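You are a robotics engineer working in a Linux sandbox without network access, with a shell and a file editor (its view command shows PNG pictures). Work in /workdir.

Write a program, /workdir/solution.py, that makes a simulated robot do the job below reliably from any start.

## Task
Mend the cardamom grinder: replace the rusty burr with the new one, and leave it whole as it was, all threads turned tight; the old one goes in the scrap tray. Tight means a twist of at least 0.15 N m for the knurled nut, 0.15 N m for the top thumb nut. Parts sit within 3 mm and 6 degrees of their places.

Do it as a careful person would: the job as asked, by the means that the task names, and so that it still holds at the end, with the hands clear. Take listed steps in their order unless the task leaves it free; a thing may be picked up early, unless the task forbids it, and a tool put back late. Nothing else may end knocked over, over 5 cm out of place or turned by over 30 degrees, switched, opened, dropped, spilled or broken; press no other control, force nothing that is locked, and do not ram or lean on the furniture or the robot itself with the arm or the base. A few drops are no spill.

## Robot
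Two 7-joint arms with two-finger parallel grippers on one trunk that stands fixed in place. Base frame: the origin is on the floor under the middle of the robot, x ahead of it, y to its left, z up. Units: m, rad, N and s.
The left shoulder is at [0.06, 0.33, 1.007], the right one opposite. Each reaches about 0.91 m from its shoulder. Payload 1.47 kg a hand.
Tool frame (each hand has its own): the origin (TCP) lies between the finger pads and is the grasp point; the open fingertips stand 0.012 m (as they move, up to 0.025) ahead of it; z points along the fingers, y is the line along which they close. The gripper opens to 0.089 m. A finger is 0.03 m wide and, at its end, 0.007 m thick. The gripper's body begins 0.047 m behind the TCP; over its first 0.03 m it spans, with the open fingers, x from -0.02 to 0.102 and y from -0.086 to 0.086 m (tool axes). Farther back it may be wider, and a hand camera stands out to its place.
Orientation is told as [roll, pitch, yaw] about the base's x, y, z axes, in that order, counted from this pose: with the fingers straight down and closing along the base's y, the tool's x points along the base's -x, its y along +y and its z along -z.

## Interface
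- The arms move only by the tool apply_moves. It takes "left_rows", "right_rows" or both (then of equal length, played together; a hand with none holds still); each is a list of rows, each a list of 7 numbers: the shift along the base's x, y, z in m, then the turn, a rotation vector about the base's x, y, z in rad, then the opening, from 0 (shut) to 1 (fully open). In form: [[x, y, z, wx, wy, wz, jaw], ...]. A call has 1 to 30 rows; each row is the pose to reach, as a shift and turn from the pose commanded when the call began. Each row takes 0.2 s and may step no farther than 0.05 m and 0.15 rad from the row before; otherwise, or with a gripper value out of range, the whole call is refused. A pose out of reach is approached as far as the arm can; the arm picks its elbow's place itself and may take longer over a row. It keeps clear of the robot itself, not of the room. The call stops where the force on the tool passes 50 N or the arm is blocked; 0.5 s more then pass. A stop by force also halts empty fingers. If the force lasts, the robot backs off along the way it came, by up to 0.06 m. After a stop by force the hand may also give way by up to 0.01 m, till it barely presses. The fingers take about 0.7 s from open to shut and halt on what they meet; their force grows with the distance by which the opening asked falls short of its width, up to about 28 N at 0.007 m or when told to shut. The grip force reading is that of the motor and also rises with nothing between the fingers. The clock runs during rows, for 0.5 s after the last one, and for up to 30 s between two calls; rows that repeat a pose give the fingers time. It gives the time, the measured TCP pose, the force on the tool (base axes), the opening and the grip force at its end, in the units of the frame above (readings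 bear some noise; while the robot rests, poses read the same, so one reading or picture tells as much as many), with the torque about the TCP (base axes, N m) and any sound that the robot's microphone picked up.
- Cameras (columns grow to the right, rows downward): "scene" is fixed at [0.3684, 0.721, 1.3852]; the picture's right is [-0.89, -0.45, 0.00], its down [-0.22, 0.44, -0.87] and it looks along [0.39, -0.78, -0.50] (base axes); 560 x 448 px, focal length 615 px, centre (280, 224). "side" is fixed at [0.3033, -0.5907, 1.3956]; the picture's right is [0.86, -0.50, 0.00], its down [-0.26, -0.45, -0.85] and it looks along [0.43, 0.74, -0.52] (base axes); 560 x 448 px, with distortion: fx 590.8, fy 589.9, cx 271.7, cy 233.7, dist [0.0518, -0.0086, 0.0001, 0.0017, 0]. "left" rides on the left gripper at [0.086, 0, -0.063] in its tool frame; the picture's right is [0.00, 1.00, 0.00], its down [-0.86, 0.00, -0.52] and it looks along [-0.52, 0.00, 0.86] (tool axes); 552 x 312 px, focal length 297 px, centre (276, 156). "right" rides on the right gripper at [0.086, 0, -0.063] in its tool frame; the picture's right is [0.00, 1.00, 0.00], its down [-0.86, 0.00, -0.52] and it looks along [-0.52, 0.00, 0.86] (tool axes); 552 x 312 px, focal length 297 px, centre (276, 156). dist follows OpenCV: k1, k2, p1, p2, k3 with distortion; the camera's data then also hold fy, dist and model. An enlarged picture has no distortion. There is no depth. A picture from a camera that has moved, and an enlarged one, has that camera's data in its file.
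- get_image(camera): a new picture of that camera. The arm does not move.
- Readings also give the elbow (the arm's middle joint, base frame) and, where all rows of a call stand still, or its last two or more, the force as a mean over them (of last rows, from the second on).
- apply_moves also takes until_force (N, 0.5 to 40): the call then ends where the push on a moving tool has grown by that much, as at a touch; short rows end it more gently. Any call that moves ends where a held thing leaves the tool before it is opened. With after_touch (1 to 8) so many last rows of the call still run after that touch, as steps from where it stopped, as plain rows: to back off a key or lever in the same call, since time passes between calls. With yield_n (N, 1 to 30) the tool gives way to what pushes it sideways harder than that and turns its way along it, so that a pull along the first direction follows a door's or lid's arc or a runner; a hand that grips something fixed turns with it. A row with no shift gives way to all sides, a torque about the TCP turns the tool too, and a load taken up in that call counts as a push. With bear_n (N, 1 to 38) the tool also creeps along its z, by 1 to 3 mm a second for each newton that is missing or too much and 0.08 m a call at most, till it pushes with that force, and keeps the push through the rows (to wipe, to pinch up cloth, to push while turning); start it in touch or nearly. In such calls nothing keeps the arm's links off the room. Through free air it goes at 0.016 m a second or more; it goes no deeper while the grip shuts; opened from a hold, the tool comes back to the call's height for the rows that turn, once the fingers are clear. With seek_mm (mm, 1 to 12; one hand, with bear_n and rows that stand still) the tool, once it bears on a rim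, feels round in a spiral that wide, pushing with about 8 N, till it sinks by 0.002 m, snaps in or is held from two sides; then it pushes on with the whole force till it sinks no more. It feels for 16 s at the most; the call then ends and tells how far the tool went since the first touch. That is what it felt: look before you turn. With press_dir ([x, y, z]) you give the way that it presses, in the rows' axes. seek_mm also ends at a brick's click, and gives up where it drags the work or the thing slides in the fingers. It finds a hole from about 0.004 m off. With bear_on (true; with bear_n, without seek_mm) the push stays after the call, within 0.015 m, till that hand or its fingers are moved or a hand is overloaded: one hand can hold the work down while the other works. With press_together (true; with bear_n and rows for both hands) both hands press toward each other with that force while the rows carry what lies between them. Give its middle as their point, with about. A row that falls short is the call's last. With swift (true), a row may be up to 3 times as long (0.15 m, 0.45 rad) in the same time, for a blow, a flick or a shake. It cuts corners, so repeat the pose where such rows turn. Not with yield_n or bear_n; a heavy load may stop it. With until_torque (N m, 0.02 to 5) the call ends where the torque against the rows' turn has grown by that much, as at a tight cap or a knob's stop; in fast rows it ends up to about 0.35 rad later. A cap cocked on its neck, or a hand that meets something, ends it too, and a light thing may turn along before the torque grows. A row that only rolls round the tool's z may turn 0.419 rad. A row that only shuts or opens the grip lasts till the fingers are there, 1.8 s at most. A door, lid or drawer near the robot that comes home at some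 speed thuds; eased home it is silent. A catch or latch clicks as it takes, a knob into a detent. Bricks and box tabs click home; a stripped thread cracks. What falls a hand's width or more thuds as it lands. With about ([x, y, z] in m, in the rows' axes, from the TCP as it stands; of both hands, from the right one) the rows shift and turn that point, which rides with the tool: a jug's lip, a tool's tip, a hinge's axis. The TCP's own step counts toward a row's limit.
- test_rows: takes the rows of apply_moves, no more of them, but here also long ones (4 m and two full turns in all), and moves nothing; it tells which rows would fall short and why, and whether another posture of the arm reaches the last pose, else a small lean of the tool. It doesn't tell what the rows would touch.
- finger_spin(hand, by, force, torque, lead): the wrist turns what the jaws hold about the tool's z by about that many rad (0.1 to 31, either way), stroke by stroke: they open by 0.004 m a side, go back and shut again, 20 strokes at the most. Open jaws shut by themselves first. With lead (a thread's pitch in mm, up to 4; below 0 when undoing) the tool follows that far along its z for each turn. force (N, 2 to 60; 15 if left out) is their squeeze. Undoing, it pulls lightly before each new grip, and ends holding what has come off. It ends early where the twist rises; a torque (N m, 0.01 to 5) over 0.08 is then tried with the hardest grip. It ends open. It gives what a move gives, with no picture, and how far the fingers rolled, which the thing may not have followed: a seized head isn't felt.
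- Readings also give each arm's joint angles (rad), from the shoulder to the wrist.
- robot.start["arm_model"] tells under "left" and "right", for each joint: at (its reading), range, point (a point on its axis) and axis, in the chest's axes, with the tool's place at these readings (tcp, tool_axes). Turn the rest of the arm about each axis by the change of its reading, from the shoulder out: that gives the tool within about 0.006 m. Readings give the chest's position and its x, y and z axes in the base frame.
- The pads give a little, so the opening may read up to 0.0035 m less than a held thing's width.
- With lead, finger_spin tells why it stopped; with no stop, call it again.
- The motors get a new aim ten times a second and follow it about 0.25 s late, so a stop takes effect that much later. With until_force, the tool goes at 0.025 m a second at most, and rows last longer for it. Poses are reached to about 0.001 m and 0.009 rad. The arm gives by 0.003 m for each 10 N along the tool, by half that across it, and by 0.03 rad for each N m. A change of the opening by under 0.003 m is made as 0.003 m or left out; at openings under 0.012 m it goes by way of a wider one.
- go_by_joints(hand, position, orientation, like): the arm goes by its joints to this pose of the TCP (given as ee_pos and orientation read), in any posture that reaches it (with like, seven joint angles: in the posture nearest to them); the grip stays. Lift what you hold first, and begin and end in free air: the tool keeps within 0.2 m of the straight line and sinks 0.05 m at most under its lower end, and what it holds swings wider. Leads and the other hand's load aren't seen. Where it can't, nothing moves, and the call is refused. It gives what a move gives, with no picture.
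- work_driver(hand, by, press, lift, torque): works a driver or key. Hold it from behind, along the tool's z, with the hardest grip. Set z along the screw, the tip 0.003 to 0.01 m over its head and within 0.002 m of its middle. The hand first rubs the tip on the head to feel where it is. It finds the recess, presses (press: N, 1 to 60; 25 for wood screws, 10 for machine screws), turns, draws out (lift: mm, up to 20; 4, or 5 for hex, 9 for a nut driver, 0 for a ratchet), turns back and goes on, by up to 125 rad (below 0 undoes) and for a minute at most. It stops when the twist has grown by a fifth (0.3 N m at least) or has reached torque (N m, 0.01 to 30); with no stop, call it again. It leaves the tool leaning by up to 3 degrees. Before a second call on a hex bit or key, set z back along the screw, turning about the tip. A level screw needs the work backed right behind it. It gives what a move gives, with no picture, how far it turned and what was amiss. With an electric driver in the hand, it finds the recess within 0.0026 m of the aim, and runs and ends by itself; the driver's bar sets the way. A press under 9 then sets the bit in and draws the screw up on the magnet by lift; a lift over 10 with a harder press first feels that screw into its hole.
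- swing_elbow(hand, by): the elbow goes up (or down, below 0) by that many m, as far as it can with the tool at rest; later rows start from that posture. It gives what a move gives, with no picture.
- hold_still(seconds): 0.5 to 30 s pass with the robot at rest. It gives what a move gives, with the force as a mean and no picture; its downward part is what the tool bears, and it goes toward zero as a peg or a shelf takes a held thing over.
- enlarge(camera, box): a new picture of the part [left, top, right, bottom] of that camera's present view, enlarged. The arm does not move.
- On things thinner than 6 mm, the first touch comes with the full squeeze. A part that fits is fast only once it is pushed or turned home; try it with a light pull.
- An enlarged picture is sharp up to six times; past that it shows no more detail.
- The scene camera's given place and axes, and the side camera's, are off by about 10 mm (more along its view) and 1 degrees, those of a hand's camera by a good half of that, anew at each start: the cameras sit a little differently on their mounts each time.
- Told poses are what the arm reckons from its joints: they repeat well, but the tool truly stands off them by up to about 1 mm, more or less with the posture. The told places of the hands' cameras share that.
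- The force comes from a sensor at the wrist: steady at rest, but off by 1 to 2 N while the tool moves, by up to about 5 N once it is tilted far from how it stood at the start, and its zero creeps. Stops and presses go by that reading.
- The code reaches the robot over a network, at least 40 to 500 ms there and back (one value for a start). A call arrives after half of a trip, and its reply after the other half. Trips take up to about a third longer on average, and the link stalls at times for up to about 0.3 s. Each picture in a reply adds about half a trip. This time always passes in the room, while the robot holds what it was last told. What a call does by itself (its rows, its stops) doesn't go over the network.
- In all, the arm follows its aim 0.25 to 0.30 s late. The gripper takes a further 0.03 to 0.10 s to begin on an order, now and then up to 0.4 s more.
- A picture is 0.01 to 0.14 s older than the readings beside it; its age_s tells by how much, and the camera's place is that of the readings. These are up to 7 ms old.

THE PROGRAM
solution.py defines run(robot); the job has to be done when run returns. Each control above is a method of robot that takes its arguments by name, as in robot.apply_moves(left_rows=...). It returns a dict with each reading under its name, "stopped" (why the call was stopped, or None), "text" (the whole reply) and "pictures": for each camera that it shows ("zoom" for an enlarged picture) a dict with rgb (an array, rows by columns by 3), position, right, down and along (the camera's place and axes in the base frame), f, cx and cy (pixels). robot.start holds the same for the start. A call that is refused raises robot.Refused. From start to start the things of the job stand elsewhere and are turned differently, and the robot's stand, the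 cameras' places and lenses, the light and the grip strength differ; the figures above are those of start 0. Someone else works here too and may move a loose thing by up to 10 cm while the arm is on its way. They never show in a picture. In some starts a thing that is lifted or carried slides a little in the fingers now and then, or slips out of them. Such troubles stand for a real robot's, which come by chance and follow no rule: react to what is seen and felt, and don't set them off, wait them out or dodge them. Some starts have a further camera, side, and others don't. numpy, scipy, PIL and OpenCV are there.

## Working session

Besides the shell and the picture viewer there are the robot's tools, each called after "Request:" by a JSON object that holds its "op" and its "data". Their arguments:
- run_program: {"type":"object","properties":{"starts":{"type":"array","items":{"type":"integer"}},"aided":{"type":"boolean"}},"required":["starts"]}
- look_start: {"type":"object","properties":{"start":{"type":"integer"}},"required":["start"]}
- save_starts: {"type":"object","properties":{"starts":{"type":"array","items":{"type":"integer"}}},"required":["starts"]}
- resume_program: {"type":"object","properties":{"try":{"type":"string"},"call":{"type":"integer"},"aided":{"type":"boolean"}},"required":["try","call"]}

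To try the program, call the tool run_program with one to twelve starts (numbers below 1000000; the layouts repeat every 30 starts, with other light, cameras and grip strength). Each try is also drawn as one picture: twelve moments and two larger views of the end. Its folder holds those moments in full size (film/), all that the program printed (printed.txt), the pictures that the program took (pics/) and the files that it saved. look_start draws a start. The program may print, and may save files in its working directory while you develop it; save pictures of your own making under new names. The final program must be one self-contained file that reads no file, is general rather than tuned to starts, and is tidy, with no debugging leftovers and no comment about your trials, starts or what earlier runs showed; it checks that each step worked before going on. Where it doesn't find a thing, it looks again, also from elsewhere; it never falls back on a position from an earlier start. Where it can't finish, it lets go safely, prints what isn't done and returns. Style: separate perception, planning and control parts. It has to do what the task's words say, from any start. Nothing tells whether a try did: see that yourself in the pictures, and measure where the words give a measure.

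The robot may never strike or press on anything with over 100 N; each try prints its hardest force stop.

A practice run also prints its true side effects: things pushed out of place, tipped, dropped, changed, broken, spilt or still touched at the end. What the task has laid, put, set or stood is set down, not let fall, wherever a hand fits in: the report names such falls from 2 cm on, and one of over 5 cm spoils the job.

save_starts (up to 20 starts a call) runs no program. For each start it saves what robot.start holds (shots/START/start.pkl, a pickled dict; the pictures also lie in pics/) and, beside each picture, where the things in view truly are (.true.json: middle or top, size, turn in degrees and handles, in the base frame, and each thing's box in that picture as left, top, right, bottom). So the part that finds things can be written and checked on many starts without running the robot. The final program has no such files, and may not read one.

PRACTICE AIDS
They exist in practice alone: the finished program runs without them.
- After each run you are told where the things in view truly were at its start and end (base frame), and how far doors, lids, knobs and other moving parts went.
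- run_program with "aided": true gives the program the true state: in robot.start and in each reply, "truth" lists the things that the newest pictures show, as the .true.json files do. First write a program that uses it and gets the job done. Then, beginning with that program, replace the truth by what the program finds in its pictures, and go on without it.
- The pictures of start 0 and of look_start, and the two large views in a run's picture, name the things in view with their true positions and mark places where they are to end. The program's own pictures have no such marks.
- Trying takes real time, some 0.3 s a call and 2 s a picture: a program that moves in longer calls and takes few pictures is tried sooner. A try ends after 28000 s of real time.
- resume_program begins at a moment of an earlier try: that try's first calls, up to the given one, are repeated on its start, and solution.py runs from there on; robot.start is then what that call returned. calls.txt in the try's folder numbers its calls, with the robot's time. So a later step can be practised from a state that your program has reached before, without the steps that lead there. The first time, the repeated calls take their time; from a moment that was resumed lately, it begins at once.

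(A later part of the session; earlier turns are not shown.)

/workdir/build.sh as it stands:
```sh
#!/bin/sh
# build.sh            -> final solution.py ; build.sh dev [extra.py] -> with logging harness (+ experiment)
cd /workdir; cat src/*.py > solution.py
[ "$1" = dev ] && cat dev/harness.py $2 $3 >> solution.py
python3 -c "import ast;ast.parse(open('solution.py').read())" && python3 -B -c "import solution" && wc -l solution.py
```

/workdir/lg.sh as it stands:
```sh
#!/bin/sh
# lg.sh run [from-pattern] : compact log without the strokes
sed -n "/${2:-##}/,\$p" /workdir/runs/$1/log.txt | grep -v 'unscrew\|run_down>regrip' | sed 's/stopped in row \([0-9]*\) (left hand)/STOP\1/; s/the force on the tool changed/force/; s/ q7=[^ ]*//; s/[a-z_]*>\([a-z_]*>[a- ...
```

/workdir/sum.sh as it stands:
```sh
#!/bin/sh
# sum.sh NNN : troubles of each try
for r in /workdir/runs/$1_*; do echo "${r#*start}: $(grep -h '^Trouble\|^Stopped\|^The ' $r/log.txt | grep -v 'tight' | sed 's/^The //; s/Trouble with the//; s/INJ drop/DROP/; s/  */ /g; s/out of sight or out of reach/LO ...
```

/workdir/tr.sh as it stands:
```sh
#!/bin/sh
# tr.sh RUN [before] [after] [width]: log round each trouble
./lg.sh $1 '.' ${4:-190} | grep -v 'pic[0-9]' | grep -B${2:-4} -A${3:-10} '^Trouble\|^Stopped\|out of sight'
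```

Request:
{"op": "run_program", "data": {"starts": [236,231,225,226,108,235], "aided": true}}

```text
start 236: the program ran to its end; ended at 762 s after 364 calls; force stops 0; side effects: none; picture: runs/038_start236/film.png
truly, at the start (base frame, m): cardamom grinder body middle [0.614, 0.129, 0.82], turned -108.0 degrees; new burr middle [0.563, 0.011, 0.752], turned 84.0 degrees; grinding ring middle [0.614, 0.129, 0.816], turned -108.0 degrees; grinder hopper middle [0.614, 0.129, 0.842], turned -108.0 degrees; grinder crank middle [0.592, 0.109, 0.896], turned -138.0 degrees; knurled nut middle [0.614, 0.129, 0.876], turned -108.0 degrees; top thumb nut middle [0.614, 0.129, 0.903], turned -108.0 degrees; rusty burr middle [0.614, 0.129, 0.82], turned -108.0 degrees; scrap top [0.66, -0.032, 0.741], turned -90.0 degrees; small tea glass middle [0.56, 0.455, 0.764], turned -90.0 degrees; small tea glass middle [0.56, 0.54, 0.764], turned -90.0 degrees; small tea glass middle [0.65, 0.455, 0.764], turned -90.0 degrees; scrap tray middle [0.66, -0.032, 0.748], turned -90.0 degrees; dry tag middle [0.56, -0.368, 0.767], turned 0.0 degrees
truly, at the end (base frame, m): cardamom grinder body middle [0.614, 0.129, 0.82], turned -109.0 degrees; new burr middle [0.615, 0.129, 0.82], turned 47.0 degrees; grinding ring middle [0.614, 0.129, 0.816], turned -125.0 degrees; grinder hopper middle [0.614, 0.129, 0.842], turned -108.0 degrees; grinder crank middle [0.592, 0.109, 0.896], turned -140.0 degrees; knurled nut middle [0.614, 0.129, 0.876], turned 17.0 degrees; top thumb nut middle [0.614, 0.129, 0.903], turned 32.0 degrees; rusty burr middle [0.661, -0.03, 0.756], turned -124.0 degrees; scrap top [0.66, -0.032, 0.741], turned -90.0 degrees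; clean tag middle [0.56, -0.408, 0.767], turned 0.0 degrees; dry tag middle [0.56, -0.368, 0.767], turned 0.0 degrees; tag block middle [0.56, -0.388, 0.735], turned -90.0 degrees
The thumb nut is tight: 0.22 N m.
The grinder is mended.
t =761.6

start 231: the program ran to its end; ended at 786 s after 352 calls; force stops 0; side effects: none; picture: runs/038_start231/film.png
truly, at the start (base frame, m): cardamom grinder body middle [0.645, 0.072, 0.82], turned -105.0 degrees; new burr middle [0.639, -0.057, 0.752], turned -115.0 degrees; grinding ring middle [0.645, 0.072, 0.816], turned -105.0 degrees; grinder hopper middle [0.645, 0.072, 0.842], turned -105.0 degrees; grinder crank middle [0.623, 0.05, 0.896], turned -135.0 degrees; knurled nut middle [0.645, 0.072, 0.876], turned -105.0 degrees; top thumb nut middle [0.645, 0.072, 0.903], turned -105.0 degrees; rusty burr middle [0.645, 0.072, 0.82], turned -105.0 degrees; scrap top [0.743, -0.129, 0.741], turned -92.0 degrees
truly, at the end (base frame, m): cardamom grinder body middle [0.646, 0.072, 0.82], turned -106.0 degrees; new burr middle [0.646, 0.072, 0.82], turned -136.0 degrees; grinding ring middle [0.646, 0.072, 0.816], turned -104.0 degrees; grinder hopper middle [0.646, 0.071, 0.842], turned -106.0 degrees; grinder crank middle [0.625, 0.05, 0.896], turned -135.0 degrees; knurled nut middle [0.646, 0.072, 0.876], turned 26.0 degrees; top thumb nut middle [0.646, 0.072, 0.903], turned 47.0 degrees; rusty burr middle [0.743, -0.126, 0.756], turned -117.0 degrees; scrap top [0.743, -0.129, 0.741], turned -92.0 degrees; clean tag middle [0.61, -0.458, 0.767], turned 0.0 degrees; dry tag middle [0.61, -0.418, 0.767], turned 0.0 degrees
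The thumb nut is tight: 0.22 N m.
The grinder is mended.
t =786.2

start 225: the program ran to its end; ended at 879 s after 376 calls; force stops 0; side effects: none; picture: runs/038_start225/film.png
truly, at the start (base frame, m): cardamom grinder body middle [0.66, 0.154, 0.82], turned -98.0 degrees; new burr middle [0.64, -0.004, 0.752], turned -57.0 degrees; grinding ring middle [0.66, 0.154, 0.816], turned -98.0 degrees; grinder hopper middle [0.66, 0.154, 0.842], turned -98.0 degrees; grinder crank middle [0.641, 0.13, 0.896], turned -128.0 degrees; knurled nut middle [0.66, 0.154, 0.876], turned -98.0 degrees; top thumb nut middle [0.66, 0.154, 0.903], turned -98.0 degrees; rusty burr middle [0.66, 0.154, 0.82], turned -98.0 degrees; scrap top [0.751, -0.038, 0.741], turned -94.0 degrees
truly, at the end (base frame, m): cardamom grinder body middle [0.661, 0.154, 0.82], turned -99.0 degrees; new burr middle [0.661, 0.154, 0.82], turned -49.0 degrees; grinding ring middle [0.661, 0.153, 0.816], turned -96.0 degrees; grinder hopper middle [0.662, 0.154, 0.842], turned -99.0 degrees; grinder crank middle [0.641, 0.131, 0.896], turned -131.0 degrees; knurled nut middle [0.661, 0.154, 0.876], turned 16.0 degrees; top thumb nut middle [0.661, 0.154, 0.903], turned 54.0 degrees; rusty burr middle [0.75, -0.038, 0.756], turned -117.0 degrees; scrap top [0.751, -0.038, 0.741], turned -94.0 degrees; clean tag middle [0.61, -0.358, 0.767], turned 0.0 degrees; dry tag middle [0.61, -0.318, 0.767], turned 0.0 degrees; tag block middle [0.61, -0.338, 0.735], turned -90.0 degrees
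The thumb nut is tight: 0.25 N m.
The grinder is mended.
t =878.8

start 226: the program ran to its end; ended at 702 s after 347 calls; force stops 0; side effects: none; picture: runs/038_start226/film.png
truly, at the start (base frame, m): cardamom grinder body middle [0.699, 0.116, 0.82], turned -108.0 degrees; new burr middle [0.68, -0.042, 0.752], turned 28.0 degrees; grinding ring middle [0.699, 0.116, 0.816], turned -108.0 degrees; grinder hopper middle [0.699, 0.116, 0.842], turned -108.0 degrees; grinder crank middle [0.676, 0.096, 0.896], turned -138.0 degrees; knurled nut middle [0.699, 0.116, 0.876], turned -108.0 degrees; top thumb nut middle [0.699, 0.116, 0.903], turned -108.0 degrees; rusty burr middle [0.699, 0.116, 0.82], turned -108.0 degrees; scrap top [0.784, -0.077, 0.741], turned -87.0 degrees; small tea glass middle [0.61, 0.455, 0.764], turned -90.0 degrees
truly, at the end (base frame, m): cardamom grinder body middle [0.699, 0.115, 0.82], turned -109.0 degrees; new burr middle [0.7, 0.115, 0.82], turned 37.0 degrees; grinding ring middle [0.7, 0.115, 0.816], turned -108.0 degrees; grinder hopper middle [0.699, 0.115, 0.842], turned -109.0 degrees; grinder crank middle [0.678, 0.094, 0.896], turned -136.0 degrees; knurled nut middle [0.699, 0.115, 0.876], turned 78.0 degrees; top thumb nut middle [0.699, 0.115, 0.903], turned 39.0 degrees; rusty burr middle [0.783, -0.077, 0.756], turned -126.0 degrees; scrap top [0.784, -0.077, 0.741], turned -87.0 degrees; clean tag middle [0.61, -0.408, 0.767], turned 0.0 degrees; dry tag middle [0.61, -0.368, 0.767], turned 0.0 degrees; tag block middle [0.61, -0.388, 0.735], turned -90.0 degrees
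The thumb nut is tight: 0.25 N m.
The grinder is mended.
t =702.2

start 108: the program ran to its end; ended at 810 s after 397 calls; force stops 0; side effects: none; picture: runs/038_start108/film.png
truly, at the start (base frame, m): cardamom grinder body middle [0.708, 0.252, 0.82], turned -133.0 degrees; new burr middle [0.778, 0.08, 0.752], turned -34.0 degrees; grinding ring middle [0.708, 0.252, 0.816], turned -133.0 degrees; grinder hopper middle [0.708, 0.252, 0.842], turned -133.0 degrees; grinder crank middle [0.679, 0.243, 0.896], turned -163.0 degrees; knurled nut middle [0.708, 0.252, 0.876], turned -133.0 degrees; top thumb nut middle [0.708, 0.252, 0.903], turned -133.0 degrees; rusty burr middle [0.708, 0.252, 0.82], turned -133.0 degrees; scrap top [0.693, -0.001, 0.741], turned -4.0 degrees; scrap tray middle [0.693, -0.001, 0.748], turned -4.0 degrees
truly, at the end (base frame, m): cardamom grinder body middle [0.709, 0.252, 0.82], turned -133.0 degrees; new burr middle [0.709, 0.252, 0.82], turned -30.0 degrees; grinding ring middle [0.71, 0.252, 0.816], turned -154.0 degrees; grinder hopper middle [0.709, 0.252, 0.842], turned -134.0 degrees; grinder crank middle [0.68, 0.243, 0.896], turned -164.0 degrees; knurled nut middle [0.709, 0.252, 0.876], turned 13.0 degrees; top thumb nut middle [0.709, 0.252, 0.903], turned 20.0 degrees; rusty burr middle [0.693, 0.0, 0.756], turned -159.0 degrees; scrap top [0.694, -0.001, 0.741], turned -4.0 degrees; clean tag middle [0.61, -0.358, 0.767], turned 0.0 degrees; dry tag middle [0.61, -0.318, 0.767], turned 0.0 degrees; tag block middle [0.61, -0.338, 0.735], turned -90.0 degrees
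The thumb nut is tight: 0.23 N m.
The grinder is mended.
t =809.7

start 235: the program ran to its end; ended at 685 s after 350 calls; force stops 0; side effects: none; picture: runs/038_start235/film.png
truly, at the start (base frame, m): cardamom grinder body middle [0.634, 0.064, 0.82], turned -70.0 degrees; new burr middle [0.561, -0.129, 0.752], turned -140.0 degrees; grinding ring middle [0.634, 0.064, 0.816], turned -70.0 degrees; grinder hopper middle [0.634, 0.064, 0.842], turned -70.0 degrees; grinder crank middle [0.628, 0.034, 0.896], turned -100.0 degrees; knurled nut middle [0.634, 0.064, 0.876], turned -70.0 degrees; top thumb nut middle [0.634, 0.064, 0.903], turned -70.0 degrees; rusty burr middle [0.634, 0.064, 0.82], turned -70.0 degrees; scrap top [0.652, -0.127, 0.741], turned -90.0 degrees; small tea glass middle [0.56, 0.405, 0.764], turned -90.0 degrees; small tea glass middle [0.65, 0.405, 0.764], turned -90.0 degrees; small tea glass middle [0.56, 0.49, 0.764], turned -90.0 degrees; blue work board middle [0.654, 0.05, 0.731], turned -92.0 degrees
truly, at the end (base frame, m): cardamom grinder body middle [0.635, 0.064, 0.82], turned -71.0 degrees; new burr middle [0.635, 0.064, 0.82], turned -139.0 degrees; grinding ring middle [0.635, 0.064, 0.816], turned -70.0 degrees; grinder hopper middle [0.635, 0.064, 0.842], turned -71.0 degrees; grinder crank middle [0.63, 0.034, 0.896], turned -100.0 degrees; knurled nut middle [0.635, 0.064, 0.876], turned 69.0 degrees; top thumb nut middle [0.635, 0.064, 0.903], turned 146.0 degrees; rusty burr middle [0.652, -0.127, 0.756], turned -81.0 degrees; scrap top [0.652, -0.127, 0.741], turned -90.0 degrees; dry tag middle [0.56, -0.418, 0.767], turned 0.0 degrees; clean tag middle [0.56, -0.458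, 0.767], turned 0.0 degrees; tag block middle [0.56, -0.438, 0.735], turned -90.0 degrees
The thumb nut is tight: 0.26 N m.
The grinder is mended.
t =685.0
```

```bash
cd /workdir && ./build.sh && ./sum.sh 038; for r in runs/038_*; do echo "== $r"; ./lg.sh $(basename $r) '.' 200 | grep 'slide_down\|^## fit\|^Trouble' | grep -v pic | sed 's/ Mz=[^ ]*//; s/t=[0-9.]* //; s/ w=.*STOP/ STOP/; s/ w=.*//; s/slide_down>//; s/p=\[[^ ]* [^ ]* /z[/; s/ call.*//; s/: force//' | cut -c1-70 | tr '\n' ';' | sed 's/;## fit/\n /g'; echo; done
```

```text
2218 solution.py
108: grinder is mended. 
225:  thumb nut: the jaws did not close on it. grinder is mended. 
226: grinder is mended. 
231: grinder is mended. 
235:  grinding ring: the place for it had changed. grinder is mended. 
236:  grinding ring: the place for it had changed. grinder is mended. 
== runs/038_start108
## fit new burr;167 lower r30 z[.8685] F=[.9 -.2 -.2];168 lower r5 z[.8556] F=[1.0 -.5 .5] STOP5 
  grinding ring;190 lower r30 z[.855] F=[.7 -1.0 -1.3];191 lower r5 z[.844] F=[.2 -.5 .3] STOP5 
  hopper;205 lower r30 z[.8843] F=[.6 -.2 -1.8];206 lower r3 z[.8792] F=[-.1 -.5 .1] STOP3 
  knurled nut;220 lower r11 z[.904] F=[.3 -.6 .8] STOP11 
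  crank;285 lower r10 z[.9077] F=[.2 -.4 .0] STOP10 
  thumb nut;299 lower r4 z[.9261] F=[.3 .1 -2.0] STOP4 ;305 lower r4 z[.9256] F=[.7 -.6 -.1] STOP4 ;
== runs/038_start225
## fit new burr;164 lower r30 z[.8664] F=[-.8 -.3 -1.2];165 lower r5 z[.8546] F=[-.2 -.2 -.1] STOP5 
  grinding ring;180 lower r30 z[.855] F=[-.3 .1 -1.9];181 lower r5 z[.848] F=[-.2 -.2 -1.9] STOP5 ;183 lower r3 z[.8431] F=[-2.1 .7 3.0]
  hopper;197 lower r30 z[.883] F=[-.4 -.5 -2.0];198 lower r3 z[.8777] F=[-.4 -.6 -.4] STOP3 
  knurled nut;212 lower r11 z[.9038] F=[-.1 -.3 -.4] STOP11 
  crank;277 lower r10 z[.9075] F=[-.1 -.6 -.2] STOP10 
  thumb nut;Trouble with the thumb nut: the jaws did not close on it.;303 lower r4 z[.9275] F=[-1.3 -.4 -.3] STOP4 ;305 lower r2 z[.9274] F=[-.7 -.1 -.4] STOP2 ;307 seek r2 z[.924] F=[-1.5 .0 .3];308 lower r1 z[.924] F=[-1.7 .3 2.3];
== runs/038_start226
## fit new burr;163 lower r30 z[.8693] F=[-.6 .7 -1.9];164 lower r5 z[.8564] F=[-.3 .4 -.9] STOP5 
  grinding ring;179 lower r30 z[.857] F=[-.2 .7 -2.8];180 lower r5 z[.8459] F=[.5 .5 -1.5] STOP5 
  hopper;194 lower r30 z[.8849] F=[-.2 .0 -1.3];195 lower r3 z[.8794] F=[.5 -.1 .2] STOP3 
  knurled nut;209 lower r11 z[.9061] F=[.9 .3 .8] STOP11 
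  crank;268 lower r10 z[.9095] F=[.5 .2 .4] STOP10 
  thumb nut;282 lower r4 z[.9288] F=[-.9 .5 -.5] STOP4 ;
== runs/038_start231
## fit new burr;162 lower r30 z[.9272] F=[-1.4 -.8 -.5] STOP12 ;164 lower r26 z[.8542] F=[-1.9 -1.9 .3] STOP26 
  grinding ring;179 lower r30 z[.8544] F=[-1.2 -1.0 -2.0];180 lower r5 z[.8436] F=[-.7 -1.1 -.1] STOP5 
  hopper;194 lower r30 z[.8834] F=[.4 -.5 -1.7];195 lower r3 z[.8781] F=[.1 -.4 .1] STOP3 
  knurled nut;209 lower r11 z[.904] F=[.4 -.7 .1] STOP11 
  crank;270 lower r10 z[.9062] F=[.0 -.5 .6] STOP10 
  thumb nut;284 lower r4 z[.9273] F=[-.4 -.2 -.3] STOP4 ;286 lower r2 z[.9276] F=[-3.1 1.0 6.6];288 seek r2 z[.924] F=[-.4 .0 .8] STOP2: it sank and bears again or is;289 lower r1 z[.924] F=[-.8 -.1 2.9];
== runs/038_start235
Trouble with the grinding ring: the place for it had changed.
  new burr;168 lower r30 z[.8682] F=[.3 .5 -.7];169 lower r5 z[.855] F=[.3 .6 .0] STOP5 
  grinding ring;184 lower r30 z[.8567] F=[.3 .5 -1.3];185 lower r5 z[.8486] F=[.4 .7 -1.3] STOP5 ;187 lower r3 z[.8473] F=[.1 .7 -1.5] STOP3 
  hopper;201 lower r30 z[.8918] F=[.1 .6 -1.3] STOP29 ;203 lower r6 z[.8772] F=[.5 .9 .3]
  knurled nut;217 lower r11 z[.9046] F=[.6 .3 .5] STOP11 
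  crank;271 lower r10 z[.9082] F=[.5 .6 .4] STOP10 
  thumb nut;285 lower r4 z[.9257] F=[.1 .8 .4] STOP4 ;
== runs/038_start236
Trouble with the grinding ring: the place for it had changed.
  new burr;168 lower r30 z[.8924] F=[-.4 .1 -2.0] STOP23 ;170 lower r14 z[.855] F=[-.8 .4 -.6] STOP14 
  grinding ring;185 lower r30 z[.8553] F=[-.4 -.8 -2.3];186 lower r5 z[.8487] F=[-1.8 -1.0 -1.7] STOP5 ;188 lower r3 z[.8483] F=[-2.5 -.8 -1.6] STOP3 ;190 seek r2 z[.8428] F=[-1.2 -.6 .6];191 lower r1 z[.8428] F=[-.6 -1.0 1.1]
  hopper;205 lower r30 z[.8839] F=[-.1 -.1 -1.7];206 lower r3 z[.8778] F=[-.7 -.1 .0] STOP3 
  knurled nut;220 lower r11 z[.9043] F=[-.3 .1 .5] STOP11 
  crank;275 lower r10 z[.9085] F=[-.5 .0 .4] STOP10 
  thumb nut;289 lower r4 z[.9287] F=[-1.2 .1 -.2] STOP4 ;295 lower r4 z[.9292] F=[-1.0 .1 .0] STOP4 ;297 lower r2 z[.9291] F=[-1.5 .0 .2] STOP2 ;299 seek r2 z[.9254] F=[3.3 -1.4 -1.0] STOP2: it sank and bears again ;300 lower r1 z[.9254] F=[2.2 -.3 1.4];
```

```bash
cd /workdir && ./tr.sh 038_start225 9 14 190 | grep -v 'track\|~ body'; echo; ./lg.sh 038_start108 '## fit thumb' 190 | grep -v 'track\|~ body\|pic[0-9]' | sed -n 10,26p; echo; ./lg.sh 038_start236 '## fit thumb' 190 | grep -v 'track\|~ body\|pic[0-9]' | sed -n 8,32p
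```

```text
 pick (array([.72 .285 .763]) np.float64(.0) .0 .024 True)
 ~ crank stack e=[-1.1 .8 .7] yaw=-121.2/-121.0 tilt=5.4/7 [ .2 -.1 146.7]
282 t=666.3 pick_up>travel r16 p=[.7209 .2838 .8309] F=[-.3 .3 -.1] Mz=.01 w=.038 
 ~ thumb nut e=[-1.6 .9 -.9] yaw=.2/77.0 tilt=.2/0 
284 t=668.4 pick_up>reach_down r2 p=[.7208 .2845 .7855] F=[.3 -.4 -.1] Mz=.01 w=.038 b nut[.717 .349 .747]y72t0 
285 t=671.0 reach_down>lower r8 p=[.7213 .2843 .7632] F=[-.4 -.2 -.2] Mz=.03 w=.038 
286 t=672.6 pick_up>shut_on r1 p=[.7211 .2843 .7628] F=[-.4 -.1 -.2] Mz=.03 w=.0 
Trouble with the thumb nut: the jaws did not close on it.
287 t=674.2 recover>open r1 p=[.7211 .2843 .7628] F=[-.5 -.3 -.3] Mz=.03 w=.0369 
288 t=675.6 recover>rise r2 p=[.7206 .2845 .7972] F=[-.5 -.3 -.1] Mz=.01 w=.0369 
289 t=679.6 overviews>travel r14 p=[.5965 .156 1.239] F=[-.6 -.6 -.4] Mz=.08 w=.0883 
 find_loose sup=1.00 n=86
 pick (array([.717 .35 .763]) np.float64(-.34) .0 .024 True)
 ~ thumb nut e=[-.5 1.3 -.6] yaw=-19.4/72.0 tilt=.0/0 
294 t=687.0 pick_up>travel r15 p=[.7171 .3498 .8321] F=[-.6 -.4 -.9] Mz=.03 w=.0369 cpu=.7
 ~ thumb nut e=[-1.3 1. -.8] yaw=-19.4/72.0 tilt=.2/0 
296 t=689.0 pick_up>reach_down r2 p=[.7165 .3496 .7853] F=[-.8 -.1 .1] Mz=.03 w=.0369 

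295 t=593.6 fit>pick_up r4 p=[.7382 .1198 .8142] F=[.5 -.4 -1.3] Mz=.01 w=.0239 b nut[.739 .121 .798]y12t0 
296 t=596.2 put_on>travel r9 p=[.7082 .2505 .9444] F=[.5 -.3 -.7] Mz=.01 w=.0239 b nut[.708 .251 .928]y41t1 
 ~ load thumb nut [-. -. 26.5] e=[-.2 -1.9 -.3] yaw=-7.0/41.0 tilt=1.1/1
298 t=597.4 fit>put_on r1 p=[.7091 .2511 .9346] F=[.1 -.2 -.8] Mz=.0 w=.0239 b nut[.709 .252 .918]y41t1 
299 t=599.0 slide_down>lower r4 p=[.7091 .251 .9261] F=[.3 .1 -2.0] Mz=.0 w=.0239 b nut[.709 .252 .91]y40t0 STOP4: force 
300 t=601.7 put_on>start_thread r10 p=[.7084 .2512 .9275] F=[.5 -.3 -.5] Mz=.01 w=.0239 b nut[.709 .252 .911]y-28t0 
301 t=603.4 start_thread>tug r5 p=[.7088 .2512 .9329] F=[.8 -.1 -.5] Mz=.0 w=.0239 b nut[.709 .252 .917]y-28t0 
302 t=604.2 fit>put_on r1 p=[.7089 .2503 .9406] F=[.0 -.7 -.6] Mz=.0 w=.0239 b nut[.709 .251 .924]y-28t0 
 ~ load thumb nut [-. -.1 26.2] e=[ .5 -2.2 .4] yaw=-75.6/-28.0 tilt=1.4/0
304 t=607.0 fit>put_on r9 p=[.7092 .2513 .9341] F=[.3 -.3 -.9] Mz=.01 w=.0239 b nut[.709 .252 .918]y40t0 
305 t=608.6 slide_down>lower r4 p=[.7087 .2511 .9256] F=[.7 -.6 -.1] Mz=.01 w=.0239 b nut[.709 .252 .909]y40t0 STOP4: force 
306 t=611.3 put_on>start_thread r10 p=[.7084 .2509 .9254] F=[-.2 -1.0 .1] Mz=.02 w=.0239 b nut[.709 .252 .909]y-29t0 
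307 t=613.0 start_thread>tug r5 p=[.7084 .2509 .9254] F=[-.2 -.7 -1.4] Mz=-.01 w=.0239 b nut[.709 .252 .909]y-28t0 STOP5: force 
308 t=613.9 start_thread>tug r1 p=[.7084 .2509 .9254] F=[.0 -.7 -.3] Mz=.0 w=.0239 
309 t=614.9 let_go>open r1 p=[.7084 .2509 .9255] F=[.1 -.5 .2] Mz=.0 w=.0372 
 ~ thumb nut stack e=[ .2 -1.6 .1] yaw=-75.6/-28.0 tilt=.1/0 [ . . 162.]
310 t=615.8 run_down>reach_for_nut r1 p=[.7084 .2509 .9254] F=[.3 -.5 .2] Mz=.01 w=.0372 

284 t=593.3 pick_up>shut_on r1 p=[.7183 .2738 .764] F=[-.6 -.3 .4] Mz=.01 w=.0236 crank[.595 .105 .894]y-130t7 b nut[.718 .275 .748]y68t0 
 ~ load thumb nut [-.6 .1 26.5] e=[ .8 -.9 -1.1] yaw=-6.6/68.0 tilt=.1/0
285 t=594.9 fit>pick_up r4 p=[.718 .2743 .8135] F=[-.9 .1 -.4] Mz=.0 w=.0236 b nut[.717 .275 .797]y68t0 
286 t=598.0 put_on>travel r11 p=[.6144 .1276 .9449] F=[-.9 -.5 -.6] Mz=.01 w=.0236 b nut[.614 .129 .928]y55t0 
 ~ load thumb nut [-2.4 .2 28.1] e=[-1.1 -.2 -1.6] yaw=-19.9/55.0 tilt=.4/0
288 t=599.6 fit>put_on r1 p=[.6165 .1279 .9354] F=[-.3 .3 -.2] Mz=.0 w=.0236 b nut[.616 .129 .919]y55t1 
289 t=601.3 slide_down>lower r4 p=[.6155 .1284 .9287] F=[-1.2 .1 -.2] Mz=.0 w=.0236 b nut[.615 .129 .912]y55t1 STOP4: force 
290 t=604.1 put_on>start_thread r10 p=[.6145 .1266 .929] F=[.0 1.1 1.1] Mz=.0 w=.0236 b nut[.615 .128 .912]y-14t1 
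291 t=605.9 start_thread>tug r5 p=[.6144 .1263 .9336] F=[-.5 .1 -.3] Mz=.0 w=.0236 b nut[.615 .127 .917]y-14t1 
292 t=607.0 fit>put_on r1 p=[.614 .1265 .9405] F=[-.3 .1 -.7] Mz=-.01 w=.0236 b nut[.614 .127 .924]y-14t1 
 ~ load thumb nut [-2.4 .2 28. ] e=[ 1.1 1.3 -1.6] yaw=-88.2/-14.0 tilt=.0/1
294 t=610.1 fit>put_on r9 p=[.6167 .1281 .9357] F=[-.6 .4 -.4] Mz=.0 w=.0236 b nut[.617 .129 .919]y55t1 
295 t=611.8 slide_down>lower r4 p=[.6163 .1282 .9292] F=[-1.0 .1 .0] Mz=.01 w=.0236 b nut[.616 .129 .913]y55t1 STOP4: force 
 ~ load thumb nut [-1.8 .2 27.7] e=[ .2 -.3 -1.6] yaw=-19.9/55.0 tilt=.0/1
297 t=614.1 slide_down>lower r2 p=[.6164 .1281 .9291] F=[-1.5 .0 .2] Mz=.01 w=.0236 b nut[.616 .129 .913]y54t0 STOP2: force 
 ~ load thumb nut [-1.8 .1 27.5] e=[ .4 -.4 -1.6] yaw=-19.9/54.0 tilt=.0/0
299 t=623.1 slide_down>seek r2 p=[.6152 .1281 .9254] F=[3.3 -1.4 -1.0] Mz=.01 w=.0236 b nut[.615 .129 .909]y52t0 the left tool went since the first touch: [-.0015 .0 -. STOP2: it sank and be
300 t=624.1 slide_down>lower r1 p=[.6151 .1281 .9254] F=[2.2 -.3 1.4] Mz=.01 w=.0236 
301 t=626.9 put_on>start_thread r10 p=[.6143 .1274 .9252] F=[1.6 .1 3.1] Mz=.03 w=.0236 crank[.594 .105 .894]y-130t7 b nut[.615 .129 .909]y-17t0 
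302 t=629.0 start_thread>tug r5 p=[.6143 .1274 .9252] F=[.2 -.4 -.5] Mz=.0 w=.0236 b nut[.615 .129 .909]y-17t0 STOP5: force 
303 t=630.2 start_thread>tug r2 p=[.6143 .1274 .9251] F=[-1.3 .3 3.2] Mz=.02 w=.0236 b nut[.615 .129 .909]y-17t0 
304 t=631.4 let_go>open r1 p=[.6142 .1273 .9229] F=[-.2 -.3 .0] Mz=.01 w=.0376 b nut[.615 .129 .909]y-17t0 
 ~ thumb nut stack e=[ .6 -.6 -.1] yaw=-88.6/-17.0 tilt=.0/0 [ . . 162.]
305 t=632.5 run_down>reach_for_nut r2 p=[.6137 .1287 .9262] F=[-.4 -.5 .4] Mz=.0 w=.0376 
307 t=640.0 run_down>run_down r14 p=[.614 .1281 .9252] F=[-.6 -.5 .3] Mz=.03 w=.0236 b nut[.615 .129 .908]y28t0 
```

```bash
cd /workdir && ./build.sh && md5sum solution.py
```

```text
2218 solution.py
bd760c7f5c3954d5da4c29cf7ae6dcd2  solution.py
```

Request:
{"op": "run_program", "data": {"starts": [240,241,242,243,244,245,246,247,248,249,250,251]}}

```text
start 240: the program ran to its end; ended at 694 s after 355 calls; force stops 0; side effects: none; picture: runs/039_start240/film.png
truly, at the start (base frame, m): cardamom grinder body middle [0.728, 0.137, 0.82], turned -128.0 degrees; new burr middle [0.618, -0.097, 0.752], turned 57.0 degrees; grinding ring middle [0.728, 0.137, 0.816], turned -128.0 degrees; grinder hopper middle [0.728, 0.137, 0.842], turned -128.0 degrees; grinder crank middle [0.699, 0.125, 0.896], turned -158.0 degrees; knurled nut middle [0.728, 0.137, 0.876], turned -128.0 degrees; top thumb nut middle [0.728, 0.137, 0.903], turned -128.0 degrees; rusty burr middle [0.728, 0.137, 0.82], turned -128.0 degrees; scrap top [0.726, -0.079, 0.741], turned -114.0 degrees; small tea glass middle [0.61, 0.405, 0.764], turned -90.0 degrees
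truly, at the end (base frame, m): cardamom grinder body middle [0.729, 0.136, 0.82], turned -128.0 degrees; new burr middle [0.729, 0.136, 0.82], turned 52.0 degrees; grinding ring middle [0.729, 0.136, 0.816], turned -127.0 degrees; grinder hopper middle [0.729, 0.136, 0.842], turned -127.0 degrees; grinder crank middle [0.7, 0.125, 0.896], turned -161.0 degrees; knurled nut middle [0.729, 0.136, 0.876], turned 77.0 degrees; top thumb nut middle [0.729, 0.136, 0.903], turned 120.0 degrees; rusty burr middle [0.726, -0.079, 0.756], turned -148.0 degrees; scrap top [0.726, -0.079, 0.741], turned -114.0 degrees; clean tag middle [0.61, -0.458, 0.767], turned 0.0 degrees; dry tag middle [0.61, -0.418, 0.767], turned 0.0 degrees; tag block middle [0.61, -0.438, 0.735], turned -90.0 degrees
The knurled nut is tight: 0.57 N m.
The thumb nut is tight: 0.26 N m.
The grinder is mended.

start 241: the program ran to its end; ended at 731 s after 352 calls; force stops 0; side effects: none; picture: runs/039_start241/film.png
truly, at the start (base frame, m): cardamom grinder body middle [0.663, 0.095, 0.82], turned -60.0 degrees; new burr middle [0.791, 0.07, 0.752], turned 70.0 degrees; grinding ring middle [0.663, 0.095, 0.816], turned -60.0 degrees; grinder hopper middle [0.663, 0.095, 0.842], turned -60.0 degrees; grinder crank middle [0.663, 0.065, 0.896], turned -90.0 degrees; knurled nut middle [0.663, 0.095, 0.876], turned -60.0 degrees; top thumb nut middle [0.663, 0.095, 0.903], turned -60.0 degrees; rusty burr middle [0.663, 0.095, 0.82], turned -60.0 degrees; scrap top [0.711, -0.111, 0.741], turned -100.0 degrees; small tea glass middle [0.61, 0.405, 0.764], turned -90.0 degrees
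truly, at the end (base frame, m): cardamom grinder body middle [0.664, 0.095, 0.82], turned -60.0 degrees; new burr middle [0.665, 0.095, 0.82], turned 28.0 degrees; grinding ring middle [0.664, 0.095, 0.816], turned -55.0 degrees; grinder hopper middle [0.664, 0.094, 0.842], turned -60.0 degrees; grinder crank middle [0.666, 0.065, 0.896], turned -88.0 degrees; knurled nut middle [0.664, 0.095, 0.876], turned 83.0 degrees; top thumb nut middle [0.664, 0.095, 0.903], turned 92.0 degrees; rusty burr middle [0.71, -0.11, 0.756], turned -73.0 degrees; scrap top [0.711, -0.111, 0.741], turned -100.0 degrees; clean tag middle [0.61, -0.458, 0.767], turned 0.0 degrees; dry tag middle [0.61, -0.418, 0.767], turned 0.0 degrees; tag block middle [0.61, -0.438, 0.735], turned -90.0 degrees
The knurled nut is tight: 0.61 N m.
The thumb nut is tight: 0.26 N m.
The grinder is mended.

start 242: the program ran to its end; ended at 720 s after 344 calls; force stops 0; side effects: none; picture: runs/039_start242/film.png
truly, at the start (base frame, m): cardamom grinder body middle [0.675, 0.117, 0.82], turned -129.0 degrees; new burr middle [0.701, -0.029, 0.752], turned 98.0 degrees; grinding ring middle [0.675, 0.117, 0.816], turned -129.0 degrees; grinder hopper middle [0.675, 0.117, 0.842], turned -129.0 degrees; grinder crank middle [0.646, 0.107, 0.896], turned -159.0 degrees; knurled nut middle [0.675, 0.117, 0.876], turned -129.0 degrees; top thumb nut middle [0.675, 0.117, 0.903], turned -129.0 degrees; rusty burr middle [0.675, 0.117, 0.82], turned -129.0 degrees; scrap top [0.675, -0.12, 0.741], turned -91.0 degrees
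truly, at the end (base frame, m): cardamom grinder body middle [0.675, 0.117, 0.82], turned -130.0 degrees; new burr middle [0.675, 0.117, 0.82], turned 118.0 degrees; grinding ring middle [0.675, 0.118, 0.816], turned -128.0 degrees; grinder hopper middle [0.675, 0.117, 0.842], turned -130.0 degrees; grinder crank middle [0.646, 0.108, 0.896], turned -163.0 degrees; knurled nut middle [0.675, 0.117, 0.876], turned 33.0 degrees; top thumb nut middle [0.675, 0.117, 0.903], turned 26.0 degrees; rusty burr middle [0.675, -0.117, 0.756], turned -148.0 degrees; scrap top [0.675, -0.12, 0.741], turned -91.0 degrees; dry tag middle [0.61, -0.418, 0.767], turned 0.0 degrees; clean tag middle [0.61, -0.458, 0.767], turned 0.0 degrees
The knurled nut is tight: 0.57 N m.
The thumb nut is tight: 0.25 N m.
The grinder is mended.

start 243: the program ran to its end; ended at 694 s after 369 calls; force stops 0; side effects: none; picture: runs/039_start243/film.png
truly, at the start (base frame, m): cardamom grinder body middle [0.689, 0.197, 0.82], turned -70.0 degrees; new burr middle [0.557, 0.048, 0.752], turned 41.0 degrees; grinding ring middle [0.689, 0.197, 0.816], turned -70.0 degrees; grinder hopper middle [0.689, 0.197, 0.842], turned -70.0 degrees; grinder crank middle [0.684, 0.167, 0.896], turned -100.0 degrees; knurled nut middle [0.689, 0.197, 0.876], turned -70.0 degrees; top thumb nut middle [0.689, 0.197, 0.903], turned -70.0 degrees; rusty burr middle [0.689, 0.197, 0.82], turned -70.0 degrees; scrap top [0.691, 0.031, 0.741], turned -94.0 degrees
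truly, at the end (base frame, m): cardamom grinder body middle [0.689, 0.198, 0.82], turned -69.0 degrees; new burr middle [0.69, 0.198, 0.82], turned 55.0 degrees; grinding ring middle [0.69, 0.198, 0.816], turned -63.0 degrees; grinder hopper middle [0.69, 0.197, 0.842], turned -69.0 degrees; grinder crank middle [0.685, 0.168, 0.896], turned -98.0 degrees; knurled nut middle [0.689, 0.198, 0.876], turned 71.0 degrees; top thumb nut middle [0.689, 0.198, 0.903], turned 90.0 degrees; rusty burr middle [0.691, 0.033, 0.756], turned -77.0 degrees; scrap top [0.691, 0.031, 0.741], turned -94.0 degrees; dry tag middle [0.56, -0.368, 0.767], turned 0.0 degrees; clean tag middle [0.56, -0.408, 0.767], turned 0.0 degrees
Trouble with the grinding ring: it left the fingers.
Trouble with the grinding ring: it left the fingers.
The knurled nut is tight: 0.57 N m.
The thumb nut is tight: 0.22 N m.
The grinder is mended.

start 244: the program ran to its end; ended at 780 s after 420 calls; force stops 0; side effects: none; picture: runs/039_start244/film.png
truly, at the start (base frame, m): cardamom grinder body middle [0.683, 0.136, 0.82], turned -106.0 degrees; new burr middle [0.805, 0.158, 0.752], turned 53.0 degrees; grinding ring middle [0.683, 0.136, 0.816], turned -106.0 degrees; grinder hopper middle [0.683, 0.136, 0.842], turned -106.0 degrees; grinder crank middle [0.661, 0.114, 0.896], turned -136.0 degrees; knurled nut middle [0.683, 0.136, 0.876], turned -106.0 degrees; top thumb nut middle [0.683, 0.136, 0.903], turned -106.0 degrees; rusty burr middle [0.683, 0.136, 0.82], turned -106.0 degrees; scrap top [0.721, -0.055, 0.741], turned -106.0 degrees
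truly, at the end (base frame, m): cardamom grinder body middle [0.684, 0.136, 0.82], turned -107.0 degrees; new burr middle [0.684, 0.136, 0.82], turned 76.0 degrees; grinding ring middle [0.684, 0.135, 0.816], turned -112.0 degrees; grinder hopper middle [0.684, 0.136, 0.842], turned -107.0 degrees; grinder crank middle [0.662, 0.114, 0.896], turned -136.0 degrees; knurled nut middle [0.684, 0.136, 0.876], turned -107.0 degrees; top thumb nut middle [0.684, 0.136, 0.903], turned 170.0 degrees; rusty burr middle [0.722, -0.053, 0.756], turned -124.0 degrees; scrap top [0.721, -0.055, 0.741], turned -106.0 degrees; clean tag middle [0.61, -0.408, 0.767], turned 0.0 degrees; dry tag middle [0.61, -0.368, 0.767], turned 0.0 degrees; tag block middle [0.61, -0.388, 0.735], turned -90.0 degrees
Trouble with the thumb nut: it left the fingers.
Trouble with the grinding ring: it left the fingers.
Trouble with the knurled nut: it left the fingers.
The knurled nut is tight: 0.58 N m.
The thumb nut is tight: 0.23 N m.
The grinder is mended.

start 245: the program ran to its end; ended at 736 s after 359 calls; force stops 0; side effects: none; picture: runs/039_start245/film.png
truly, at the start (base frame, m): cardamom grinder body middle [0.714, 0.099, 0.82], turned -75.0 degrees; new burr middle [0.579, -0.016, 0.752], turned 69.0 degrees; grinding ring middle [0.714, 0.099, 0.816], turned -75.0 degrees; grinder hopper middle [0.714, 0.099, 0.842], turned -75.0 degrees; grinder crank middle [0.706, 0.069, 0.896], turned -105.0 degrees; knurled nut middle [0.714, 0.099, 0.876], turned -75.0 degrees; top thumb nut middle [0.714, 0.099, 0.903], turned -75.0 degrees; rusty burr middle [0.714, 0.099, 0.82], turned -75.0 degrees; scrap top [0.605, -0.137, 0.741], turned -164.0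 degrees; small tea glass middle [0.56, 0.355, 0.764], turned -90.0 degrees
truly, at the end (base frame, m): cardamom grinder body middle [0.714, 0.099, 0.82], turned -76.0 degrees; new burr middle [0.715, 0.099, 0.82], turned 74.0 degrees; grinding ring middle [0.715, 0.099, 0.816], turned -75.0 degrees; grinder hopper middle [0.715, 0.099, 0.842], turned -76.0 degrees; grinder crank middle [0.707, 0.07, 0.896], turned -106.0 degrees; knurled nut middle [0.714, 0.099, 0.876], turned 120.0 degrees; top thumb nut middle [0.714, 0.099, 0.903], turned 168.0 degrees; rusty burr middle [0.605, -0.136, 0.756], turned -94.0 degrees; scrap top [0.605, -0.137, 0.741], turned -164.0 degrees; dry tag middle [0.56, -0.468, 0.767], turned 0.0 degrees; clean tag middle [0.56, -0.508, 0.767], turned 0.0 degrees; tag block middle [0.56, -0.488, 0.735], turned -90.0 degrees
The knurled nut is tight: 0.58 N m.
The thumb nut is tight: 0.21 N m.
The grinder is mended.

start 246: the program ran to its end; ended at 709 s after 375 calls; force stops 0; side effects: none; picture: runs/039_start246/film.png
truly, at the start (base frame, m): cardamom grinder body middle [0.688, 0.207, 0.82], turned -58.0 degrees; new burr middle [0.608, 0.08, 0.752], turned -18.0 degrees; grinding ring middle [0.688, 0.207, 0.816], turned -58.0 degrees; grinder hopper middle [0.688, 0.207, 0.842], turned -58.0 degrees; grinder crank middle [0.689, 0.177, 0.896], turned -88.0 degrees; knurled nut middle [0.688, 0.207, 0.876], turned -58.0 degrees; top thumb nut middle [0.688, 0.207, 0.903], turned -58.0 degrees; rusty burr middle [0.688, 0.207, 0.82], turned -58.0 degrees; scrap top [0.698, 0.04, 0.741], turned -91.0 degrees; dry tag middle [0.56, -0.268, 0.767], turned 0.0 degrees; clean tag middle [0.56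, -0.308, 0.767], turned 0.0 degrees; tag block middle [0.56, -0.288, 0.735], turned -90.0 degrees
truly, at the end (base frame, m): cardamom grinder body middle [0.689, 0.207, 0.82], turned -58.0 degrees; new burr middle [0.689, 0.208, 0.82], turned -5.0 degrees; grinding ring middle [0.689, 0.207, 0.816], turned -58.0 degrees; grinder hopper middle [0.689, 0.207, 0.842], turned -59.0 degrees; grinder crank middle [0.689, 0.177, 0.896], turned -88.0 degrees; knurled nut middle [0.689, 0.207, 0.876], turned 85.0 degrees; top thumb nut middle [0.689, 0.207, 0.903], turned 87.0 degrees; rusty burr middle [0.699, 0.041, 0.756], turned -65.0 degrees; scrap top [0.698, 0.04, 0.741], turned -91.0 degrees; clean tag middle [0.56, -0.308, 0.767], turned 0.0 degrees; dry tag middle [0.56, -0.268, 0.767], turned 0.0 degrees; tag block middle [0.56, -0.288, 0.735], turned -90.0 degrees
The knurled nut is tight: 0.57 N m.
The thumb nut is tight: 0.26 N m.
The grinder is mended.

start 247: the program ran to its end; ended at 771 s after 364 calls; force stops 0; side effects: none; picture: runs/039_start247/film.png
truly, at the start (base frame, m): cardamom grinder body middle [0.63, 0.177, 0.82], turned -79.0 degrees; new burr middle [0.58, -0.014, 0.752], turned -38.0 degrees; grinding ring middle [0.63, 0.177, 0.816], turned -79.0 degrees; grinder hopper middle [0.63, 0.177, 0.842], turned -79.0 degrees; grinder crank middle [0.62, 0.148, 0.896], turned -109.0 degrees; knurled nut middle [0.63, 0.177, 0.876], turned -79.0 degrees; top thumb nut middle [0.63, 0.177, 0.903], turned -79.0 degrees; rusty burr middle [0.63, 0.177, 0.82], turned -79.0 degrees; scrap top [0.711, 0.004, 0.741], turned 139.0 degrees; small tea glass middle [0.56, 0.455, 0.764], turned -90.0 degrees
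truly, at the end (base frame, m): cardamom grinder body middle [0.631, 0.178, 0.82], turned -80.0 degrees; new burr middle [0.632, 0.178, 0.82], turned -37.0 degrees; grinding ring middle [0.632, 0.178, 0.816], turned -80.0 degrees; grinder hopper middle [0.632, 0.178, 0.842], turned -80.0 degrees; grinder crank middle [0.623, 0.149, 0.896], turned -108.0 degrees; knurled nut middle [0.631, 0.178, 0.876], turned 66.0 degrees; top thumb nut middle [0.631, 0.178, 0.903], turned 75.0 degrees; rusty burr middle [0.711, 0.006, 0.756], turned -84.0 degrees; scrap top [0.711, 0.004, 0.741], turned 139.0 degrees; clean tag middle [0.56, -0.408, 0.767], turned 0.0 degrees; dry tag middle [0.56, -0.368, 0.767], turned 0.0 degrees; tag block middle [0.56, -0.388, 0.735], turned -90.0 degrees
Trouble with the new burr: it left the fingers.
The knurled nut is tight: 0.57 N m.
The thumb nut is tight: 0.21 N m.
The grinder is mended.

start 248: the program ran to its end; ended at 271 s after 124 calls; force stops 0; side effects: none; picture: runs/039_start248/film.png
truly, at the start (base frame, m): cardamom grinder body middle [0.694, 0.139, 0.82], turned -56.0 degrees; new burr middle [0.622, -0.139, 0.752], turned 96.0 degrees; grinding ring middle [0.694, 0.139, 0.816], turned -56.0 degrees; grinder hopper middle [0.694, 0.139, 0.842], turned -56.0 degrees; grinder crank middle [0.696, 0.109, 0.896], turned -86.0 degrees; knurled nut middle [0.694, 0.139, 0.876], turned -56.0 degrees; top thumb nut middle [0.694, 0.139, 0.903], turned -56.0 degrees; rusty burr middle [0.694, 0.139, 0.82], turned -56.0 degrees; scrap top [0.755, -0.13, 0.741], turned -90.0 degrees
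truly, at the end (base frame, m): cardamom grinder body middle [0.694, 0.139, 0.82], turned -56.0 degrees; new burr middle [0.622, -0.139, 0.752], turned 96.0 degrees; grinding ring middle [0.694, 0.139, 0.816], turned -56.0 degrees; grinder hopper middle [0.694, 0.139, 0.842], turned -56.0 degrees; grinder crank middle [0.697, 0.108, 0.894], turned -85.0 degrees; knurled nut middle [0.694, 0.139, 0.876], turned -56.0 degrees; top thumb nut middle [0.752, 0.407, 0.737], turned 1.0 degrees; rusty burr middle [0.694, 0.139, 0.82], turned -56.0 degrees; scrap top [0.755, -0.13, 0.741], turned -90.0 degrees; clean tag middle [0.61, -0.458, 0.767], turned 0.0 degrees; dry tag middle [0.61, -0.418, 0.767], turned 0.0 degrees; tag block middle [0.61, -0.438, 0.735], turned -90.0 degrees
Trouble with the thumb nut: it left the fingers.
Trouble with the thumb nut: something is in the way.
Trouble with the thumb nut: something is in the way.
Trouble with the thumb nut: something is in the way.
Trouble with the thumb nut: something is in the way.
Trouble with the thumb nut: something is in the way.
Trouble with the thumb nut: something is in the way.
Stopped: the thumb nut gave trouble again and again.
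Not done: scrap the rusty burr, fit the new burr, fit the grinding ring, fit the hopper, fit the knurled nut, fit the crank, fit the thumb nut.

start 249: the program ran to its end; ended at 766 s after 349 calls; force stops 0; side effects: none; picture: runs/039_start249/film.png
truly, at the start (base frame, m): cardamom grinder body middle [0.706, 0.201, 0.82], turned -95.0 degrees; new burr middle [0.59, 0.11, 0.752], turned -128.0 degrees; grinding ring middle [0.706, 0.201, 0.816], turned -95.0 degrees; grinder hopper middle [0.706, 0.201, 0.842], turned -95.0 degrees; grinder crank middle [0.688, 0.176, 0.896], turned -125.0 degrees; knurled nut middle [0.706, 0.201, 0.876], turned -95.0 degrees; top thumb nut middle [0.706, 0.201, 0.903], turned -95.0 degrees; rusty burr middle [0.706, 0.201, 0.82], turned -95.0 degrees; scrap top [0.687, 0.008, 0.741], turned 23.0 degrees; small tea glass middle [0.56, 0.455, 0.764], turned -90.0 degrees
truly, at the end (base frame, m): cardamom grinder body middle [0.705, 0.201, 0.82], turned -96.0 degrees; new burr middle [0.705, 0.201, 0.82], turned -123.0 degrees; grinding ring middle [0.705, 0.201, 0.816], turned -87.0 degrees; grinder hopper middle [0.705, 0.201, 0.842], turned -96.0 degrees; grinder crank middle [0.688, 0.176, 0.896], turned -125.0 degrees; knurled nut middle [0.705, 0.201, 0.876], turned 83.0 degrees; top thumb nut middle [0.705, 0.201, 0.903], turned 53.0 degrees; rusty burr middle [0.687, 0.009, 0.756], turned -119.0 degrees; scrap top [0.687, 0.008, 0.741], turned 23.0 degrees; dry tag middle [0.56, -0.368, 0.767], turned 0.0 degrees; clean tag middle [0.56, -0.408, 0.767], turned 0.0 degrees; tag block middle [0.56, -0.388, 0.735], turned -90.0 degrees
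The knurled nut is tight: 0.57 N m.
The thumb nut is tight: 0.25 N m.
The grinder is mended.

start 250: the program ran to its end; ended at 659 s after 355 calls; force stops 0; side effects: none; picture: runs/039_start250/film.png
truly, at the start (base frame, m): cardamom grinder body middle [0.684, 0.108, 0.82], turned -45.0 degrees; new burr middle [0.579, -0.159, 0.752], turned -147.0 degrees; grinding ring middle [0.684, 0.108, 0.816], turned -45.0 degrees; grinder hopper middle [0.684, 0.108, 0.842], turned -45.0 degrees; grinder crank middle [0.692, 0.079, 0.896], turned -75.0 degrees; knurled nut middle [0.684, 0.108, 0.876], turned -45.0 degrees; top thumb nut middle [0.684, 0.108, 0.903], turned -45.0 degrees; rusty burr middle [0.684, 0.108, 0.82], turned -45.0 degrees; scrap top [0.702, -0.11, 0.741], turned -59.0 degrees
truly, at the end (base frame, m): cardamom grinder body middle [0.684, 0.107, 0.82], turned -45.0 degrees; new burr middle [0.684, 0.107, 0.82], turned -143.0 degrees; grinding ring middle [0.685, 0.107, 0.816], turned -44.0 degrees; grinder hopper middle [0.684, 0.107, 0.842], turned -45.0 degrees; grinder crank middle [0.691, 0.078, 0.896], turned -78.0 degrees; knurled nut middle [0.684, 0.107, 0.876], turned 121.0 degrees; top thumb nut middle [0.684, 0.107, 0.903], turned 113.0 degrees; rusty burr middle [0.701, -0.11, 0.756], turned -59.0 degrees; scrap top [0.702, -0.11, 0.741], turned -59.0 degrees; dry tag middle [0.56, -0.468, 0.767], turned 0.0 degrees; clean tag middle [0.56, -0.508, 0.767], turned 0.0 degrees; tag block middle [0.56, -0.488, 0.735], turned -90.0 degrees
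The knurled nut is tight: 0.56 N m.
The thumb nut is tight: 0.27 N m.
The grinder is mended.

start 251: the program ran to its end; ended at 763 s after 341 calls; force stops 0; side effects: none; picture: runs/039_start251/film.png
truly, at the start (base frame, m): cardamom grinder body middle [0.7, 0.26, 0.82], turned -90.0 degrees; new burr middle [0.672, 0.111, 0.752], turned 35.0 degrees; grinding ring middle [0.7, 0.26, 0.816], turned -90.0 degrees; grinder hopper middle [0.7, 0.26, 0.842], turned -90.0 degrees; grinder crank middle [0.685, 0.233, 0.896], turned -120.0 degrees; knurled nut middle [0.7, 0.26, 0.876], turned -90.0 degrees; top thumb nut middle [0.7, 0.26, 0.903], turned -90.0 degrees; rusty burr middle [0.7, 0.26, 0.82], turned -90.0 degrees; scrap top [0.717, -0.004, 0.741], turned 11.0 degrees; small tea glass middle [0.61, 0.505, 0.764], turned -90.0 degrees; small tea glass middle [0.61, 0.59, 0.764], turned -90.0 degrees; small tea glass middle [0.7, 0.505, 0.764], turned -90.0 degrees
truly, at the end (base frame, m): cardamom grinder body middle [0.701, 0.261, 0.82], turned -90.0 degrees; new burr middle [0.701, 0.261, 0.82], turned 59.0 degrees; grinding ring middle [0.701, 0.261, 0.816], turned -90.0 degrees; grinder hopper middle [0.701, 0.261, 0.842], turned -89.0 degrees; grinder crank middle [0.685, 0.234, 0.896], turned -121.0 degrees; knurled nut middle [0.701, 0.261, 0.876], turned 20.0 degrees; top thumb nut middle [0.701, 0.261, 0.903], turned 49.0 degrees; rusty burr middle [0.717, -0.003, 0.756], turned -99.0 degrees; scrap top [0.717, -0.004, 0.741], turned 11.0 degrees; clean tag middle [0.61, -0.358, 0.767], turned 0.0 degrees; dry tag middle [0.61, -0.318, 0.767], turned 0.0 degrees; tag block middle [0.61, -0.338, 0.735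], turned -90.0 degrees
The knurled nut is tight: 0.60 N m.
The thumb nut is tight: 0.24 N m.
The grinder is mended.
```

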